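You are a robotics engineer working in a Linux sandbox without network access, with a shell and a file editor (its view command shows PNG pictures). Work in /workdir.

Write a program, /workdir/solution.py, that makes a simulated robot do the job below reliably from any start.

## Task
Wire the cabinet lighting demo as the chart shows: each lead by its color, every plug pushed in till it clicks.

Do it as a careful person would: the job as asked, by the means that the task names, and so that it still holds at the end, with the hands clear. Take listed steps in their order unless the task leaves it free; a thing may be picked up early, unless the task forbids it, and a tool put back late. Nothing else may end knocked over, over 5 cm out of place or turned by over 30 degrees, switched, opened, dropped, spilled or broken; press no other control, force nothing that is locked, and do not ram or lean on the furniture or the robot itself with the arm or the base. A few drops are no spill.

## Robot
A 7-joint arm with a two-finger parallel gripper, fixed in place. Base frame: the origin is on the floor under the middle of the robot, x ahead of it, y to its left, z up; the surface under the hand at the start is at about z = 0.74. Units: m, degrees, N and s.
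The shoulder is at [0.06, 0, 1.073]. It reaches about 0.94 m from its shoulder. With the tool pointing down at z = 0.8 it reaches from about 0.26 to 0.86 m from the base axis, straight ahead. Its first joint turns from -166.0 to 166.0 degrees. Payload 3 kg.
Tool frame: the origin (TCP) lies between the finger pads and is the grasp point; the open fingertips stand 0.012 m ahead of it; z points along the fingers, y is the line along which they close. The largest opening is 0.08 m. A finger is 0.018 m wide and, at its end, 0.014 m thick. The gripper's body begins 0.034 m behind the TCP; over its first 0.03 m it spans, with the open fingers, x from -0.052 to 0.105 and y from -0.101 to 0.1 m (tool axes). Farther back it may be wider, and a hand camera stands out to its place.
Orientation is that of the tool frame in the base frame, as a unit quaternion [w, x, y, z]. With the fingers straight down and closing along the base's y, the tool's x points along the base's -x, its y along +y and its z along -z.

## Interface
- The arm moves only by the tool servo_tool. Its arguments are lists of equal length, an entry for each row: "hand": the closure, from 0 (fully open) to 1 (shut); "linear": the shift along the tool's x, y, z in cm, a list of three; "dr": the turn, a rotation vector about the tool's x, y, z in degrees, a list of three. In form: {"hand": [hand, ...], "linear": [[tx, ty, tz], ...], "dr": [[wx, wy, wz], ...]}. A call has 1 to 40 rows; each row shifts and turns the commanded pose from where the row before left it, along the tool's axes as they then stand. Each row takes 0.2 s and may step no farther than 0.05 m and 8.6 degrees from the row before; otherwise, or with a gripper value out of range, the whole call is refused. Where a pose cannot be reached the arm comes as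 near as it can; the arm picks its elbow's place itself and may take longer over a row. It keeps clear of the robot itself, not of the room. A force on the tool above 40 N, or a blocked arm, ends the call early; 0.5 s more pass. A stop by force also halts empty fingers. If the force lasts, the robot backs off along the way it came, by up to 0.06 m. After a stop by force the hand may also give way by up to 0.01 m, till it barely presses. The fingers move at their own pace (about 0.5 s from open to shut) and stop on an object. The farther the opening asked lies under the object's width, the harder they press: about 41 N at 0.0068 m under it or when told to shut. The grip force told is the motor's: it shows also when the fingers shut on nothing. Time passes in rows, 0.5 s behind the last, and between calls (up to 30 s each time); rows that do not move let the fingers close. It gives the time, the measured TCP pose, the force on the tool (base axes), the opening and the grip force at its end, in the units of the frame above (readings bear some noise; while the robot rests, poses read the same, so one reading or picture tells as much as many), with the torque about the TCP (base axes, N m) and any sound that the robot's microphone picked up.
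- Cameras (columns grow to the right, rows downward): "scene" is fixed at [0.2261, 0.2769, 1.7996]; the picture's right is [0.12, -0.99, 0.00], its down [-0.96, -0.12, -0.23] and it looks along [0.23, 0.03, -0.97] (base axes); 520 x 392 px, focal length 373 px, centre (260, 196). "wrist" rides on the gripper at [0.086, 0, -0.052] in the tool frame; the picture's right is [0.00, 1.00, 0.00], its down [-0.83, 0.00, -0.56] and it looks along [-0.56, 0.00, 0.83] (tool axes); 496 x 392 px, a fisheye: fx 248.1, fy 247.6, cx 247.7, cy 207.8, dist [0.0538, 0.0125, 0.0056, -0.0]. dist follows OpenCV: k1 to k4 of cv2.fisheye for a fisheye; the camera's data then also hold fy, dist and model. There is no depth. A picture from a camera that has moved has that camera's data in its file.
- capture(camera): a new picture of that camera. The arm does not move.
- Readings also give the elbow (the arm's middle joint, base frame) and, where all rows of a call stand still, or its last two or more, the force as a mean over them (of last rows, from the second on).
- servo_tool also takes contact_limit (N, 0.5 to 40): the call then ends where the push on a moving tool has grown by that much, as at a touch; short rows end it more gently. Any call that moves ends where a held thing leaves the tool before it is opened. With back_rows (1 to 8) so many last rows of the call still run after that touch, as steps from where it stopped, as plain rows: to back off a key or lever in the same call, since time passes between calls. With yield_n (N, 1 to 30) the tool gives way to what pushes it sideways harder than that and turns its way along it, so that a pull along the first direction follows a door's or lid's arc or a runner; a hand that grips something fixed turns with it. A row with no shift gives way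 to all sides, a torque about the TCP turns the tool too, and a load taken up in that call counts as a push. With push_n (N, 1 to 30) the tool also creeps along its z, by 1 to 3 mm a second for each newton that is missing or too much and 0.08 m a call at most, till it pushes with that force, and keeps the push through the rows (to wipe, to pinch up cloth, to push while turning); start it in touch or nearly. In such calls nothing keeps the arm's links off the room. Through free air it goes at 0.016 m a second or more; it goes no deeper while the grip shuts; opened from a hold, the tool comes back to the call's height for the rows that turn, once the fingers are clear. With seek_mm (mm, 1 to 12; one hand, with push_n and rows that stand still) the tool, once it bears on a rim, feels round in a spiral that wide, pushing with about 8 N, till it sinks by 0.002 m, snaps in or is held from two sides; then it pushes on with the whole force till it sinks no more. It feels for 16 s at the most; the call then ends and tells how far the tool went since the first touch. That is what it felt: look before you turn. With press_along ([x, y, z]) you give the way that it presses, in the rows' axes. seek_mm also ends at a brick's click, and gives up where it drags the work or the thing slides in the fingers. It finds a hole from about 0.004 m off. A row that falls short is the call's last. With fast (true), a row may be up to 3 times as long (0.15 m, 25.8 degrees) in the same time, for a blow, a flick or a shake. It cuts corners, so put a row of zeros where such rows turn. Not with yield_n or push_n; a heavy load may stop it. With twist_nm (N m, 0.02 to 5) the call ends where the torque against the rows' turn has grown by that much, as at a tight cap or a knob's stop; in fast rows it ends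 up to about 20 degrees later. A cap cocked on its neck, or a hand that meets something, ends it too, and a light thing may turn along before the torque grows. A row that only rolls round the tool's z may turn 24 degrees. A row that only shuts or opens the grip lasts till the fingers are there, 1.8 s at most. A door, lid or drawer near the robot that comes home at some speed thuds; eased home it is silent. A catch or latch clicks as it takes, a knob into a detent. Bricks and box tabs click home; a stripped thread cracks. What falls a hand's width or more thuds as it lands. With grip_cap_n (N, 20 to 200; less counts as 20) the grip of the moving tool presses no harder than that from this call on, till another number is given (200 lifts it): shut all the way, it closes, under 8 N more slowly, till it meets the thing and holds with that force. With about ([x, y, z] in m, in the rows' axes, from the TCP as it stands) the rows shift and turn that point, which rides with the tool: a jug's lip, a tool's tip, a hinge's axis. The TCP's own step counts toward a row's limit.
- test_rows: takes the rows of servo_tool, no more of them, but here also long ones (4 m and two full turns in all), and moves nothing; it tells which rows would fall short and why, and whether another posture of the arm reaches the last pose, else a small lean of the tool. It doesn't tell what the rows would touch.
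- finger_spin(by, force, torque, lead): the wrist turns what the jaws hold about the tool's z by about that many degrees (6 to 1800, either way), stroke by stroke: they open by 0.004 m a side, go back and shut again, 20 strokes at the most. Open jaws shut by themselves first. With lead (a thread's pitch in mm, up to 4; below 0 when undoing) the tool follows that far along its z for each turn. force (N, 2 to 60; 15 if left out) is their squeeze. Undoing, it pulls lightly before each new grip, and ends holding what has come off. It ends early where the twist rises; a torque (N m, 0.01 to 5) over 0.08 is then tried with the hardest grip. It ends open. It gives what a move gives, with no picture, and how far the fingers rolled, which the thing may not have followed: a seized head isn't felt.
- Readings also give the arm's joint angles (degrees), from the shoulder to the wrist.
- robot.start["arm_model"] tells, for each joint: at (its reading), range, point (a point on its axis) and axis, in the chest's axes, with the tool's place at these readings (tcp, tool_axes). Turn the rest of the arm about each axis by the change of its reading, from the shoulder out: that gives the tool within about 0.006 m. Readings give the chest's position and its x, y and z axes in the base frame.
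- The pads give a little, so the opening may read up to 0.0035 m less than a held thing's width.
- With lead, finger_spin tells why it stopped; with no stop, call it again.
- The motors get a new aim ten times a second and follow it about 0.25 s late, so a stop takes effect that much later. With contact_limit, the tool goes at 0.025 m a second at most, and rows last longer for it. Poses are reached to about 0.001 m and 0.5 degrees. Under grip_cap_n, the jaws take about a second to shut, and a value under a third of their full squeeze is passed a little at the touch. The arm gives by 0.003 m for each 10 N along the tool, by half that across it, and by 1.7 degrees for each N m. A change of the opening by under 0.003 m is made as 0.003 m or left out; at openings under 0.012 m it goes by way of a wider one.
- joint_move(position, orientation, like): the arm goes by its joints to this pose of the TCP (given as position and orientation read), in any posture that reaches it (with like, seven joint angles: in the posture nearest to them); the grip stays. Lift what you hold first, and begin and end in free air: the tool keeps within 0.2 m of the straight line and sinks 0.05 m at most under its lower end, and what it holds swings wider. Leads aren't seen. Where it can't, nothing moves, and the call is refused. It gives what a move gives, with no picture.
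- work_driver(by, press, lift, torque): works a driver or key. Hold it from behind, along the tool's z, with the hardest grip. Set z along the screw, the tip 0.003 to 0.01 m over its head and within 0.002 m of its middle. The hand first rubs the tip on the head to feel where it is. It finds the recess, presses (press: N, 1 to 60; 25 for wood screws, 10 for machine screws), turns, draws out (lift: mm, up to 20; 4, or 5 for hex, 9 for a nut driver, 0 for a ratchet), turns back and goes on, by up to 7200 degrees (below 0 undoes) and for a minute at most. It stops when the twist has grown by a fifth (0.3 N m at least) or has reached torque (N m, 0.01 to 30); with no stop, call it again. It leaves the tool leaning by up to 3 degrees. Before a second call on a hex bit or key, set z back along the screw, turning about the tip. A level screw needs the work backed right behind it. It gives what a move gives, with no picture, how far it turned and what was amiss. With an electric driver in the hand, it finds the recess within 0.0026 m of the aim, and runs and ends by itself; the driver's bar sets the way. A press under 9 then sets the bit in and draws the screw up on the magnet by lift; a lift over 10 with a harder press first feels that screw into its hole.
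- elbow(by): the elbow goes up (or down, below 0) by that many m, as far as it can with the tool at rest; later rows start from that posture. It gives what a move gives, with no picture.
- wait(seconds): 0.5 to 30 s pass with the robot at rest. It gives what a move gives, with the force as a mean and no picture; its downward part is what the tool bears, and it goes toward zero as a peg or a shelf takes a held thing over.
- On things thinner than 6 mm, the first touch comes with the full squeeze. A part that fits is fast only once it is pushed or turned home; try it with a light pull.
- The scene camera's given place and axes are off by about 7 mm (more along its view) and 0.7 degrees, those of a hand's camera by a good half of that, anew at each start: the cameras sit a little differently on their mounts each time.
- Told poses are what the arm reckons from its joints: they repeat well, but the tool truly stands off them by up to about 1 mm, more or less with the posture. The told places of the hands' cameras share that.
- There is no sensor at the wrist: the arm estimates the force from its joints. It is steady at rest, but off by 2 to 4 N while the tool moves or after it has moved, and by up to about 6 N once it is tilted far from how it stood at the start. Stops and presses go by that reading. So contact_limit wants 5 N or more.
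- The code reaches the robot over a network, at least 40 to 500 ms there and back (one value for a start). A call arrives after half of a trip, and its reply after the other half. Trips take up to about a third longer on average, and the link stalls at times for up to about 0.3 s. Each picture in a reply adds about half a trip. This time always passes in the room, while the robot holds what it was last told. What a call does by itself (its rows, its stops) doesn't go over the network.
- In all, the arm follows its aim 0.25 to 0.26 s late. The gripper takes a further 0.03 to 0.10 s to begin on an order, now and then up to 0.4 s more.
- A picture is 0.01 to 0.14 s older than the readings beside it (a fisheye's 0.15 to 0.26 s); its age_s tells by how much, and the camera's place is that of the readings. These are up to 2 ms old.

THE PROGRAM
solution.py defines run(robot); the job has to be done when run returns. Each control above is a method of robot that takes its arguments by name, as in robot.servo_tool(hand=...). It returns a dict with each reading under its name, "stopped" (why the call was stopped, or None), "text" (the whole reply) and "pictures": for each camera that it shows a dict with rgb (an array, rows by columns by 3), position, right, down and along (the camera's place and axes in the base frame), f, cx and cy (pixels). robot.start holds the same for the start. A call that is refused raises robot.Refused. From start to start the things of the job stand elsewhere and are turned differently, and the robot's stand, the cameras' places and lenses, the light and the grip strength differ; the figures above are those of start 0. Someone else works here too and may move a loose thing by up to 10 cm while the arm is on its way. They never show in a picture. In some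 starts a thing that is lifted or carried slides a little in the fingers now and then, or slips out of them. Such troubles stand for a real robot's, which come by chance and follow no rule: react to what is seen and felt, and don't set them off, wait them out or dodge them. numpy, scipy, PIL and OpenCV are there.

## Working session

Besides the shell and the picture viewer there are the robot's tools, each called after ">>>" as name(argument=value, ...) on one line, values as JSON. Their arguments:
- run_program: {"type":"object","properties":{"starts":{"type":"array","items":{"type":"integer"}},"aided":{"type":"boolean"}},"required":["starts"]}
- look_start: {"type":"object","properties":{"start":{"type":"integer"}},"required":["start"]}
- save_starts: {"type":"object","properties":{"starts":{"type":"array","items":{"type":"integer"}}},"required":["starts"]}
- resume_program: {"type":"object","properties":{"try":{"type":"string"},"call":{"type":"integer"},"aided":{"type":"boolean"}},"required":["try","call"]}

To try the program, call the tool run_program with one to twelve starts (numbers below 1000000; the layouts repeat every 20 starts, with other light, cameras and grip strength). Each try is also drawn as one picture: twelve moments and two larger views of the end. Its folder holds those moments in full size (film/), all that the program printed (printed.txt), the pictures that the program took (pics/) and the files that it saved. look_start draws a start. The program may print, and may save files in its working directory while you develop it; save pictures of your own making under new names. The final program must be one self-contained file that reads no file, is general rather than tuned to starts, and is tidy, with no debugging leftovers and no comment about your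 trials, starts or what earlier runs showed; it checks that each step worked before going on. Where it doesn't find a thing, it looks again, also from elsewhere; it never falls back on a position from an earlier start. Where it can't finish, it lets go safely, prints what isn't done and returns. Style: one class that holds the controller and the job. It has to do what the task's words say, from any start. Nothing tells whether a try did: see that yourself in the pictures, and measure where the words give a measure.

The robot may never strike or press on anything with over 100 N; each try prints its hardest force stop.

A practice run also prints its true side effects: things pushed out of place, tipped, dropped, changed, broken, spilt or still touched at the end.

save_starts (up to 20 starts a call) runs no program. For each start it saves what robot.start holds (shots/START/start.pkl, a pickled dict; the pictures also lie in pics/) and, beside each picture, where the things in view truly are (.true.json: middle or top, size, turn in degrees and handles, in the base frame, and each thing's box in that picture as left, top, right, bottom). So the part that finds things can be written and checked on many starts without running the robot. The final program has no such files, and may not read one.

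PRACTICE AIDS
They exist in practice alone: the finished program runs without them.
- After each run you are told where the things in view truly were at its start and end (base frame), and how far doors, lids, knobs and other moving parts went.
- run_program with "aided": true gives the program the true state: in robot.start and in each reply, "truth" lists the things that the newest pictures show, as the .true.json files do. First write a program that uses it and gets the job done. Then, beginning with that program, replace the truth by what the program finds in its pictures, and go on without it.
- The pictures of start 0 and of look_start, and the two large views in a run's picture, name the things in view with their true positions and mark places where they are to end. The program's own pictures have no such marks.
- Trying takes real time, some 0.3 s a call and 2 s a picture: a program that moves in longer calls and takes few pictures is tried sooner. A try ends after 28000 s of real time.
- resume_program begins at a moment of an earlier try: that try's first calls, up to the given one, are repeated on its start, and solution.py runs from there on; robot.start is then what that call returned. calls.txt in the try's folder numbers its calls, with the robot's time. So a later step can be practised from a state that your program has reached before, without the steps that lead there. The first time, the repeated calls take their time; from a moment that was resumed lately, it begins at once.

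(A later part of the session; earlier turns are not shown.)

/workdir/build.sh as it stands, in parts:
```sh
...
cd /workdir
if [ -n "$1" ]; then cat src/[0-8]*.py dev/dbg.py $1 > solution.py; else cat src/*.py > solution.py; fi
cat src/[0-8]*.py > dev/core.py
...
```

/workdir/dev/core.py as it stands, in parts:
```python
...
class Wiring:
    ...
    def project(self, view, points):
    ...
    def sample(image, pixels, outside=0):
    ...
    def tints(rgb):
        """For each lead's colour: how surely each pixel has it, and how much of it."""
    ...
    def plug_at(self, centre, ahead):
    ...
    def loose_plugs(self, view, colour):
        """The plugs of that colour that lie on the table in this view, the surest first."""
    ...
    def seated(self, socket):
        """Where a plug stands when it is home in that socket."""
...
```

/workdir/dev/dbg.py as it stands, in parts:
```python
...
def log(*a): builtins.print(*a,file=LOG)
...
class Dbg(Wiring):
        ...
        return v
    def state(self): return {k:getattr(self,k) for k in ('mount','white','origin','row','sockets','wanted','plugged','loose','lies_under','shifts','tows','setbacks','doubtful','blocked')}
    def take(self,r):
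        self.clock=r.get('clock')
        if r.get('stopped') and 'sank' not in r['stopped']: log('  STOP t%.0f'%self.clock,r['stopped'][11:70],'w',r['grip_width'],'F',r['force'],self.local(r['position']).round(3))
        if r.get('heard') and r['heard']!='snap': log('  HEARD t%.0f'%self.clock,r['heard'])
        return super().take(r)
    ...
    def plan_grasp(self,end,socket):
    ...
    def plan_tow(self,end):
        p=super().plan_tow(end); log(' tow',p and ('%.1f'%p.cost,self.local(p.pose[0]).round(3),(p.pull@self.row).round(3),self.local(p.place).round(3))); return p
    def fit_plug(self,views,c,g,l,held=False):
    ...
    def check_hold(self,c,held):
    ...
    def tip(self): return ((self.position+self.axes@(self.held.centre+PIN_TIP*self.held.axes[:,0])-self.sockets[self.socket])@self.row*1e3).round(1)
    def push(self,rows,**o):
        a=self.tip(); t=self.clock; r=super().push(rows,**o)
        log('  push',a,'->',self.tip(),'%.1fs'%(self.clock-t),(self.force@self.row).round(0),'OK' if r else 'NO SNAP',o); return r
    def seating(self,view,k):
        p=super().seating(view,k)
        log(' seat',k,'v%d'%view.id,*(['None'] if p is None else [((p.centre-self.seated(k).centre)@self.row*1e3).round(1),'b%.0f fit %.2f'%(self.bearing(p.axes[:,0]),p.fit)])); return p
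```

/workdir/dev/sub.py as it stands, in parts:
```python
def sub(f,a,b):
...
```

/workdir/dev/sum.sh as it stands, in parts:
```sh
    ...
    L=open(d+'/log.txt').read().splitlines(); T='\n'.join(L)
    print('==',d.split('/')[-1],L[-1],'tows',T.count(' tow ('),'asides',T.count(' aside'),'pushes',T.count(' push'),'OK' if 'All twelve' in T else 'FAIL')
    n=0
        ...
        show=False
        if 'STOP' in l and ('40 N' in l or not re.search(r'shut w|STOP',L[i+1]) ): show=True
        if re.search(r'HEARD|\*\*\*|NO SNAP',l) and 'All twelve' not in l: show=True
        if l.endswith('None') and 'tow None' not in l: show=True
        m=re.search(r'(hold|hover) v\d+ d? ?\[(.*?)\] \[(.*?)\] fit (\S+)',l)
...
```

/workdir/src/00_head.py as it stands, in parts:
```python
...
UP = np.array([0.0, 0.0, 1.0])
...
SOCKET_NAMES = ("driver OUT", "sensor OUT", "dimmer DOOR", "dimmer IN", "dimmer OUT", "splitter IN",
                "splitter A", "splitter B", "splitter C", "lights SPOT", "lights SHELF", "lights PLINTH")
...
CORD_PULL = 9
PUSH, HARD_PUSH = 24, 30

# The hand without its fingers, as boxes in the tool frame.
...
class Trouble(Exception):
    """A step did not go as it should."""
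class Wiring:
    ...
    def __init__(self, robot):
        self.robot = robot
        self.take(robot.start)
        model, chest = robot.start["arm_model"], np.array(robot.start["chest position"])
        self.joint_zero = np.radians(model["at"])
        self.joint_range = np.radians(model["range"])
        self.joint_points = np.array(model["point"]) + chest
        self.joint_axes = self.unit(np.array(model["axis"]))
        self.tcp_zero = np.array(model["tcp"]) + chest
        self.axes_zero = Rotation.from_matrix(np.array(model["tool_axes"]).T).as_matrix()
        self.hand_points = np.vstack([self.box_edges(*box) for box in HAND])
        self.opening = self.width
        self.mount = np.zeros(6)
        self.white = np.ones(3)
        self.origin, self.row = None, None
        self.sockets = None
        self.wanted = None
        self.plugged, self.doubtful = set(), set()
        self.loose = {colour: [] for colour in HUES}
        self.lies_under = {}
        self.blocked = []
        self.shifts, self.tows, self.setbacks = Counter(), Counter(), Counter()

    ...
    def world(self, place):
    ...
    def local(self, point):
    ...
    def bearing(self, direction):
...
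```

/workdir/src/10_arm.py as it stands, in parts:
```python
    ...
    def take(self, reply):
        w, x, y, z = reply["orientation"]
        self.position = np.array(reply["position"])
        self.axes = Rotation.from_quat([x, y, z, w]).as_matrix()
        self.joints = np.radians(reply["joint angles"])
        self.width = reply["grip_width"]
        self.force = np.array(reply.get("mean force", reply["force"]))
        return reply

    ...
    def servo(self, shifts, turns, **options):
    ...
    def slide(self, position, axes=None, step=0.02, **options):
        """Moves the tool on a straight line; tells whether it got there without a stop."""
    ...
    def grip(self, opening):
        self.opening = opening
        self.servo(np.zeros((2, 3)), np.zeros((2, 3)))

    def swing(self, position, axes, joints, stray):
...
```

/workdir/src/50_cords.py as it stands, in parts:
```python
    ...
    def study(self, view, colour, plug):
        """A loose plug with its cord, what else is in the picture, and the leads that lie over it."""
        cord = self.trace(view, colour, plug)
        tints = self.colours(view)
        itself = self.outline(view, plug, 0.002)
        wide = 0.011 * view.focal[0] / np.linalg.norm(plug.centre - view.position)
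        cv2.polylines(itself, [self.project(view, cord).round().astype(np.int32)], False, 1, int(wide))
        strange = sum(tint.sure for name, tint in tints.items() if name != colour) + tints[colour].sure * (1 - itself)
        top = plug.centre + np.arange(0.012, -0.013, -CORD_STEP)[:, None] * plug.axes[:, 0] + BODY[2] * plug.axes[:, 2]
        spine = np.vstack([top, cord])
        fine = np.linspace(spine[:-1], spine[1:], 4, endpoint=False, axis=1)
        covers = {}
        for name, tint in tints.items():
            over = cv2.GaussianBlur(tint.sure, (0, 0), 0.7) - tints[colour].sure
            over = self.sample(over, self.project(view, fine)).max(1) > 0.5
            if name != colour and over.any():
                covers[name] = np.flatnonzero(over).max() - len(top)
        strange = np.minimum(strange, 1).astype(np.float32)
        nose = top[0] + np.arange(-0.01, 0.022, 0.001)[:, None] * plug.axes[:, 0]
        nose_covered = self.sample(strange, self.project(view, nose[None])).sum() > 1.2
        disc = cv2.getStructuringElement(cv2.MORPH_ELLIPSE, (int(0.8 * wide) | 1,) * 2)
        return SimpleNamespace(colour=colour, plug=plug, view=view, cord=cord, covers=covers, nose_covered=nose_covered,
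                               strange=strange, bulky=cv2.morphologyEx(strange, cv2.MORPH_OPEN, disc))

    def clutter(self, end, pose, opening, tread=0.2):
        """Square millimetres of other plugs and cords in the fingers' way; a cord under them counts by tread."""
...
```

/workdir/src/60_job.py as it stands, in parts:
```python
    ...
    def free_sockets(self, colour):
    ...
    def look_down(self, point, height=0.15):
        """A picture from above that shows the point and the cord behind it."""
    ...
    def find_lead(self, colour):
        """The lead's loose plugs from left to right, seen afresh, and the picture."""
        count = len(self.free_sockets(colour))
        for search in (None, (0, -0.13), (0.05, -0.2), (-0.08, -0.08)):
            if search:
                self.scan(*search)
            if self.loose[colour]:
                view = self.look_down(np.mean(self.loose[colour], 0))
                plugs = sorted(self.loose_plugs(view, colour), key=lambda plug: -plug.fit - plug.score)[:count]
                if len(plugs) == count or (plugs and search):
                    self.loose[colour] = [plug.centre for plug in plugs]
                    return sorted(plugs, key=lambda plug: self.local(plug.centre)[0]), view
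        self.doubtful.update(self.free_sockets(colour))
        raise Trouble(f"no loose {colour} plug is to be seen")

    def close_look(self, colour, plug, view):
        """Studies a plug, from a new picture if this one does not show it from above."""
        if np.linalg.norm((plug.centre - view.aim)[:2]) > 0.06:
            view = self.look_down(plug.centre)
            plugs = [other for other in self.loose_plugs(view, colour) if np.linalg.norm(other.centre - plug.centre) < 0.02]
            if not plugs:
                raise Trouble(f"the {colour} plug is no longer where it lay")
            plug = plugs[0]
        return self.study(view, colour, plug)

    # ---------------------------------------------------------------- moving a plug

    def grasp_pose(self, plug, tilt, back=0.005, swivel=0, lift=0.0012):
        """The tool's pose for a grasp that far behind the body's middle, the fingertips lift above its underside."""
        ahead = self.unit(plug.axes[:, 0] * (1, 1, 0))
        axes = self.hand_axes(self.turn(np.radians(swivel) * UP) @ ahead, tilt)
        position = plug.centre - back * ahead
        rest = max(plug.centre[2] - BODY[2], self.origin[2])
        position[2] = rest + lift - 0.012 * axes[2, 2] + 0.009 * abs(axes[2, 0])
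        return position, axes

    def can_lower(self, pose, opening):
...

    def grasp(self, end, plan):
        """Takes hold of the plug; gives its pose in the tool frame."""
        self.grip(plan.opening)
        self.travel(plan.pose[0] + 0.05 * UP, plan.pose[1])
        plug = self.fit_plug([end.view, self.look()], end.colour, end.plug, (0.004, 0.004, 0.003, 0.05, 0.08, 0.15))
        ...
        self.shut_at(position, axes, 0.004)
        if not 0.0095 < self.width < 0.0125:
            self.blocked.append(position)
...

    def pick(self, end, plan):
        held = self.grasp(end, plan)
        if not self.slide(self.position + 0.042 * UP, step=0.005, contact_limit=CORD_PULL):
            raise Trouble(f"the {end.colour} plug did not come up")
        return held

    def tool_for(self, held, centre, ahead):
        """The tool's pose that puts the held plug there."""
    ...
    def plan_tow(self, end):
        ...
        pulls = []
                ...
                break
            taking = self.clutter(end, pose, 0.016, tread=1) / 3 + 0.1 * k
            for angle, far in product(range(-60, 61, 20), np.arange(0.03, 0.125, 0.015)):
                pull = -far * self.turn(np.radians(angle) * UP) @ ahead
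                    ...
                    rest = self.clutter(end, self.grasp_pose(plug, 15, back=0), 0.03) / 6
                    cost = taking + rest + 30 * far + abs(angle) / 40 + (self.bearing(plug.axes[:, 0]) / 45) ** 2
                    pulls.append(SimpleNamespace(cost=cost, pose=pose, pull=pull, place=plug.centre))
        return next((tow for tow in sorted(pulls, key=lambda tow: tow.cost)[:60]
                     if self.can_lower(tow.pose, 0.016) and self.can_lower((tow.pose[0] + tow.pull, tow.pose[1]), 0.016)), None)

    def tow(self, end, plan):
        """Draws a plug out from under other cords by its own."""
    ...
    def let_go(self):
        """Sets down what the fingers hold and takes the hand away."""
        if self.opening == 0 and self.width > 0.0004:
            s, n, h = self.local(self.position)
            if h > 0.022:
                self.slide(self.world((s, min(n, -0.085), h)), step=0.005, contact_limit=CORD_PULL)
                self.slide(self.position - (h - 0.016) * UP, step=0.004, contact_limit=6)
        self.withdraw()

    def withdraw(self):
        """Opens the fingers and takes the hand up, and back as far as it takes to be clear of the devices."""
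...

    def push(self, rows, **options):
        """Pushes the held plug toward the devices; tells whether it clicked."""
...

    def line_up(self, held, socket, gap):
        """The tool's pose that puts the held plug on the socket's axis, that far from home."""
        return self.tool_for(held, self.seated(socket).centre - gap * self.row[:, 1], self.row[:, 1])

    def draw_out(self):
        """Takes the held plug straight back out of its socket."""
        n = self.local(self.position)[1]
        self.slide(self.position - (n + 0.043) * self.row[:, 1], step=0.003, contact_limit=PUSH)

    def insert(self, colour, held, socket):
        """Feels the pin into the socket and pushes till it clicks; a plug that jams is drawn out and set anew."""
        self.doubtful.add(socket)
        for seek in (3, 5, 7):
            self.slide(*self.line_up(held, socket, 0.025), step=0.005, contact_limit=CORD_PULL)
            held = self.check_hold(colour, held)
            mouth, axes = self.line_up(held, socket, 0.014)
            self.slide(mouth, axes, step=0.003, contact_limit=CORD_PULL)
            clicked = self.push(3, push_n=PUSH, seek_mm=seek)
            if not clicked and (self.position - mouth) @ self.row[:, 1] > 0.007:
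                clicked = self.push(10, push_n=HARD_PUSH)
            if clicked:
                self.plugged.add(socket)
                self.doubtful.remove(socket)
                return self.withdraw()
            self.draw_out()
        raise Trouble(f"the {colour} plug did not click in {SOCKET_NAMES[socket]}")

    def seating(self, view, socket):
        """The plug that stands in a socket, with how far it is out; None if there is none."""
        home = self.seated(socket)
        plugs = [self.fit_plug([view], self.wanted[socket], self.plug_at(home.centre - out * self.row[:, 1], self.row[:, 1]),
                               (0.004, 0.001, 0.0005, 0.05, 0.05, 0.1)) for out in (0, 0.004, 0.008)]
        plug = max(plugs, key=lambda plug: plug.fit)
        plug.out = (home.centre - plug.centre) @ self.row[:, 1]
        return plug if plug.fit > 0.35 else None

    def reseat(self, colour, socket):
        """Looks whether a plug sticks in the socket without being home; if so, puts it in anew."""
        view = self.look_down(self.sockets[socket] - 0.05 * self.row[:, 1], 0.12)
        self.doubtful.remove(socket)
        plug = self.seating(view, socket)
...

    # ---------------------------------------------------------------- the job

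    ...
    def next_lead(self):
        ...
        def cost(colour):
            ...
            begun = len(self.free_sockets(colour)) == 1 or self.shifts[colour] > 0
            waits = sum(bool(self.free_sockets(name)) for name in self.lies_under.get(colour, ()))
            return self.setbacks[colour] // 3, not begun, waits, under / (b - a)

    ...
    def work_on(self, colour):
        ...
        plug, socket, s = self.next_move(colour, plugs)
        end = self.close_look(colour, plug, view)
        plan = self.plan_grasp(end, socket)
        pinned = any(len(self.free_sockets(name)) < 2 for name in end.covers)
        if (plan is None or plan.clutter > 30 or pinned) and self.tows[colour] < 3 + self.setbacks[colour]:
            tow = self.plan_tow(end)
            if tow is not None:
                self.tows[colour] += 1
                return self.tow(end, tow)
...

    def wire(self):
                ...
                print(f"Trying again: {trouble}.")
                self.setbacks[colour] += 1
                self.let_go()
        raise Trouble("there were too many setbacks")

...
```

View /workdir/dev/g.png

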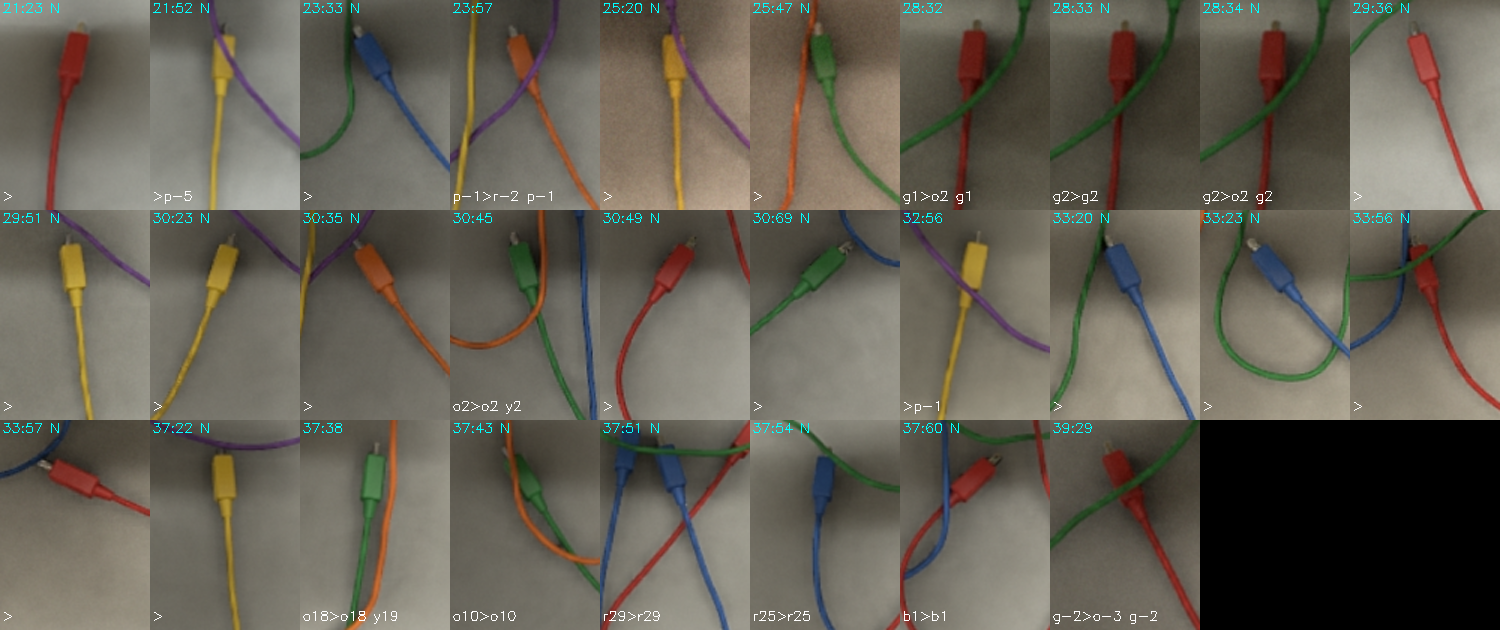

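```bash
cd /workdir && python3 - <<'EOF'
import sys; sys.path.insert(0,'dev')
from sub import sub
J='src/60_job.py'; C='src/50_cords.py'
s=open(C).read()
a=s.index('        covers = {}\n'); b=s.index('        strange = np.minimum(strange, 1)')
s=s[:a]+'''        over = np.array([self.sample(cv2.GaussianBlur(tint.sure, (0, 0), 0.7) - tints[colour].sure,
                                     self.project(view, fine)).max(1) for tint in tints.values()])
        over = (over > 0.5) & (over == cv2.dilate(over, np.ones((11, 3))))
        covers = {name: np.flatnonzero(places).max() - len(top)
                  for name, places in zip(tints, over) if name != colour and places.any()}
'''+s[b:]
open(C,'w').write(s)
sub('src/00_head.py','PUSH, HARD_PUSH = 24, 30\n','PUSH = 22\n')
sub('src/00_head.py','''        self.robot = robot
''','''        self.robot = robot
        self.clicks = 0
''')
sub('src/10_arm.py','''        self.force = np.array(reply.get("mean force", reply["force"]))
''','''        self.clicks += any(sound in str(reply.get("heard")) for sound in ("snap", "click"))
''')
sub('src/10_arm.py','''        self.opening = opening
        self.servo(np.zeros((2, 3)), np.zeros((2, 3)))
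''','''        """Sets the fingers; if they graze the table and stop, the hand goes a little higher and they go on."""
        self.opening = opening
        if self.servo(np.zeros((2, 3)), np.zeros((2, 3)))["stopped"]:
            self.slide(self.position + 0.0007 * UP)
            self.servo(np.zeros((2, 3)), np.zeros((2, 3)))
''')
sub(J,"        self.doubtful.update(self.free_sockets(colour))\n","")
s=open(J).read()
a=s.index('    def close_look('); b=s.index('    # ---------------------------------------------------------------- moving a plug')
s=s[:a]+'''    def close_look(self, colour, plug, behind=0.0):
        """Studies a plug in a new picture from above it, or from that far behind it."""
        view = self.look_down(plug.centre - behind * plug.axes[:, 0])
        for other in self.loose_plugs(view, colour):
            if np.linalg.norm(other.centre - plug.centre) < 0.02:
                return self.study(view, colour, other)
        raise Trouble(f"the {colour} plug is no longer where it lay")

'''+s[b:]
a=s.index('    def push(self, rows'); b=s.index('    # ---------------------------------------------------------------- the job')
s=s[:a]+'''    def line_up(self, held, socket, gap):
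        """The tool's pose that puts the held plug on the socket's axis, that far from home."""
        return self.tool_for(held, self.seated(socket).centre - gap * self.row[:, 1], self.row[:, 1])

    def push(self, far):
        """Pushes the held plug straight on by that much, or till it bears hard."""
        self.slide(self.position + (far + 0.007) * self.row[:, 1], step=0.0008, contact_limit=PUSH)

    def seek(self, wide):
        """Feels for the hole with the pin, in a spiral that many millimetres wide, and pushes."""
        self.servo(np.zeros((3, 3)), np.zeros((3, 3)), push_n=PUSH, seek_mm=wide,
                   press_along=(self.axes.T @ self.row[:, 1]).tolist())

    def draw_out(self):
        """Takes the held plug straight back out of its socket."""
        n = self.local(self.position)[1]
        self.slide(self.position - (n + 0.043) * self.row[:, 1], step=0.003, contact_limit=PUSH)

    def insert(self, colour, held, socket):
        """Sets the pin into the socket and pushes till it clicks; a plug that jams is drawn out and set anew."""
        for wide in (0, 4, 7):
            self.slide(*self.line_up(held, socket, 0.025), step=0.005, contact_limit=CORD_PULL)
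            held, clicks = self.check_hold(colour, held), self.clicks
            home, axes = self.line_up(held, socket, 0)

            def gap():
                return (home - self.position) @ self.row[:, 1]

            self.slide(home - 0.014 * self.row[:, 1], axes, step=0.003, contact_limit=CORD_PULL)
            if not wide:
                self.slide(home - 0.005 * self.row[:, 1], axes, step=0.001, contact_limit=7)
            if gap() > 0.008:
                self.seek(wide or 3)
            if self.clicks == clicks and gap() < 0.008:
                self.push(gap())
            if self.clicks > clicks:
                self.plugged.add(socket)
                return self.withdraw()
            self.draw_out()
        raise Trouble(f"the {colour} plug did not click in {SOCKET_NAMES[socket]}")

    def look_at_sockets(self, sockets):
        return self.look_down(self.sockets[sockets].mean(0) - 0.05 * self.row[:, 1], 0.12)

    def seating(self, view, socket):
        """The plug that stands in a socket, with how far it is out; None if there is none."""
        home, into = self.seated(socket).centre, self.row[:, 1]
        plugs = [self.fit_plug([view], self.wanted[socket], self.plug_at(home - out * into, into),
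                               (0.004, 0.001, 0.0005, 0.05, 0.05, 0.1)) for out in (0, 0.004, 0.008)]
        plug = max(plugs, key=lambda plug: plug.fit)
        plug.out = (home - plug.centre) @ into
        return plug if plug.fit > 0.35 and plug.out < 0.011 else None

    def reseat(self, colour, socket):
        """Looks whether a plug sticks in the socket; if so, pushes it home, or else puts it in anew."""
        view = self.look_at_sockets([socket])
        self.doubtful.remove(socket)
        plug = self.seating(view, socket)
        if plug is None:
            return
        end = self.study(view, colour, plug)
        plan = self.plan_grasp(end, socket)
        if plan is None:
            raise Trouble(f"the {colour} plug can't be taken in {SOCKET_NAMES[socket]}")
        held, clicks = self.grasp(end, plan, widest=0.017), self.clicks
        self.push(plug.out)
        if self.clicks > clicks or (socket in self.clicked and plug.out < 0.004):
            self.plugged.add(socket)
            return self.withdraw()
        self.draw_out()
        self.insert(colour, held, socket)

    def inspect(self):
        """Looks whether every plug is still home, and again from elsewhere at one that doesn't seem to be."""
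        def home(view, socket):
            plug = self.seating(view, socket)
            return plug is not None and plug.out < 0.0012 + 0.001 * self.setbacks[None]

        for group in np.array_split(np.arange(12), 4)[::-1 if self.local(self.position)[0] > 0.4 else 1]:
            view = self.look_at_sockets(group)
            for socket in group.tolist():
                if not home(view, socket) and not home(self.look_at_sockets([socket]), socket):
                    self.plugged.remove(socket)
                    self.doubtful.add(socket)
                    self.clicked.add(socket)
        if len(self.plugged) < 12:
            raise Trouble("a plug is no longer home")

'''+s[b:]
open(J,'w').write(s)
sub('src/00_head.py','self.plugged, self.doubtful = set(), set()','self.plugged, self.doubtful, self.clicked = set(), set(), set()')
sub(J,'swivel=0, lift=0.0012)','swivel=0, lift=0.0018)')
sub(J,'def grasp(self, end, plan):','def grasp(self, end, plan, widest=0.0125):')
sub(J,'if not 0.0095 < self.width < 0.0125:','if not 0.0095 < self.width < widest:')
sub(J,'''    def pick(self, end, plan):
        held = self.grasp(end, plan)
''','''    def pick(self, end, plan):
        """Lifts the plug, after drawing its nose out from under any cord; gives its pose in the tool frame."""
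        held = self.grasp(end, plan)
        back = self.position - 0.035 * end.plug.axes[:, 0] + 0.002 * UP
        if end.nose_covered and self.can_lower((back, self.axes), self.width):
            self.slide(back, step=0.005, contact_limit=CORD_PULL)
''')
sub(J,'''            taking = self.clutter(end, pose, 0.016, tread=1) / 3 + 0.1 * k
''','''            clutter = self.clutter(end, pose, 0.016, tread=1)
''')
sub(J,'''                    cost = taking + rest + 30 * far + abs(angle) / 40 + (self.bearing(plug.axes[:, 0]) / 45) ** 2
                    pulls.append(SimpleNamespace(cost=cost, pose=pose, pull=pull, place=plug.centre))
''','''                    cost = (clutter / 3 + 0.1 * k + rest + 30 * far + abs(angle) / 40
                            + (self.bearing(plug.axes[:, 0]) / 45) ** 2)
                    pulls.append(SimpleNamespace(cost=cost, clutter=clutter, pose=pose, pull=pull, place=plug.centre))
''')
sub(J,'''        """Sets down what the fingers hold and takes the hand away."""
        if self.opening == 0 and self.width > 0.0004:
            s, n, h = self.local(self.position)
            if h > 0.022:
                self.slide(self.world((s, min(n, -0.085), h)), step=0.005, contact_limit=CORD_PULL)
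                self.slide(self.position - (h - 0.016) * UP, step=0.004, contact_limit=6)
''','''        """Sets down what the fingers hold, unless it is in a socket, and takes the hand away."""
        s, n, h = self.local(self.position)
        if self.opening == 0 and self.width > 0.0004 and h > 0.022 and n < -0.034:
            self.slide(self.world((s, min(n, -0.085), h)), step=0.005, contact_limit=CORD_PULL)
            self.slide(self.position - (h - 0.017) * UP, step=0.004, contact_limit=6)
''')
sub(J,'''            waits = sum(bool(self.free_sockets(name)) for name in self.lies_under.get(colour, ()))
            return self.setbacks[colour] // 3,''','''            waits = sum(bool(self.free_sockets(name)) and colour not in self.lies_under.get(name, ())
                        for name in self.lies_under.get(colour, ()))
            return self.setbacks[colour] // 2,''')
sub(J,'''        end = self.close_look(colour, plug, view)
''','''        in_full_view = np.linalg.norm((plug.centre - view.aim)[:2]) < 0.06
        end = self.study(view, colour, plug) if in_full_view else self.close_look(colour, plug)
''')
sub(J,'''            tow = self.plan_tow(end)
            if tow is not None:
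''','''            tow = self.plan_tow(end if len(end.cord) > 25 else self.close_look(colour, end.plug, 0.06))
            if tow is not None and tow.clutter > 45 * (1 + self.setbacks[colour] // 2):
                raise Trouble(f"there is no room yet to take the {colour} cord")
            if tow is not None:
''')
sub(J,'''                self.setbacks[colour] += 1
''','''                self.setbacks[colour] += 1
                self.doubtful.update(self.free_sockets(colour))
''')
D='dev/dbg.py'
sub(D,"'doubtful','blocked')","'doubtful','blocked','clicked')")
s=open(D).read()
a=s.index('    def push(self,rows'); b=s.index('    def seating(')
s=s[:a]+'''    def pushed(self,name,f,x):
        a=self.tip(); t=self.clock; c=self.clicks; f(x)
        log('  '+name,a,'->',self.tip(),'%.1fs'%(self.clock-t),(self.force@self.row).round(0),'OK' if self.clicks>c else 'NO SNAP')
    def push(self,x): self.pushed('push',super().push,x)
    def seek(self,x): self.pushed('seek',super().seek,x)
    def grasp(self,end,plan,**k):
        self.held=super().grasp(end,plan,**k)
        if end.nose_covered: log('  nose')
        return self.held
    def reseat(self,c,k): self.socket=k; return super().reseat(c,k)
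'''+s[b:]
s=s.replace("        self.clock=r.get('clock')\n","        self.clock=r.get('clock'); self.force=np.array(r.get('mean force',r['force']))\n")
s=s.replace("('%.1f'%p.cost,","('%.1f %.0f'%(p.cost,p.clutter),")
open(D,'w').write(s)
sub('dev/sum.sh',"r'shut w|STOP'","r'shut w|STOP|  push'")
sub('dev/sum.sh',"'pushes',T.count(' push')","'pushes',T.count(' push'),'seeks',T.count(' seek')")
sub('dev/sum.sh',"if l.endswith('None') and 'tow None' not in l","if l.endswith('None') and 'tow None' not in l and 'seat' not in l")
EOF
./build.sh dev/t_run.py; cd dev; python3 cv.py;  python3 tr.py 015_start28:32:r 015_start30:41:g | cut -c1-120
```

```text
240
23
red [ 0.844 -0.049  0.006] b1 fit 0.89 sc 1.00 15 {} 2 None 0.0 0.5 0.0
red [ 0.764 -0.05   0.006] b1 fit 0.84 sc 0.95 14 {'green': np.int64(1)} 83 18.7 0.0 0.1 0.1
green [ 0.601 -0.1    0.006] b-9 fit 0.91 sc 0.99 40 {} 0 None 0.0 0.1 0.0
green [ 0.441 -0.145  0.006] b14 fit 0.82 sc 0.90 40 {'orange': np.int64(2)} 90 40.0 0.0 0.1 0.1
```

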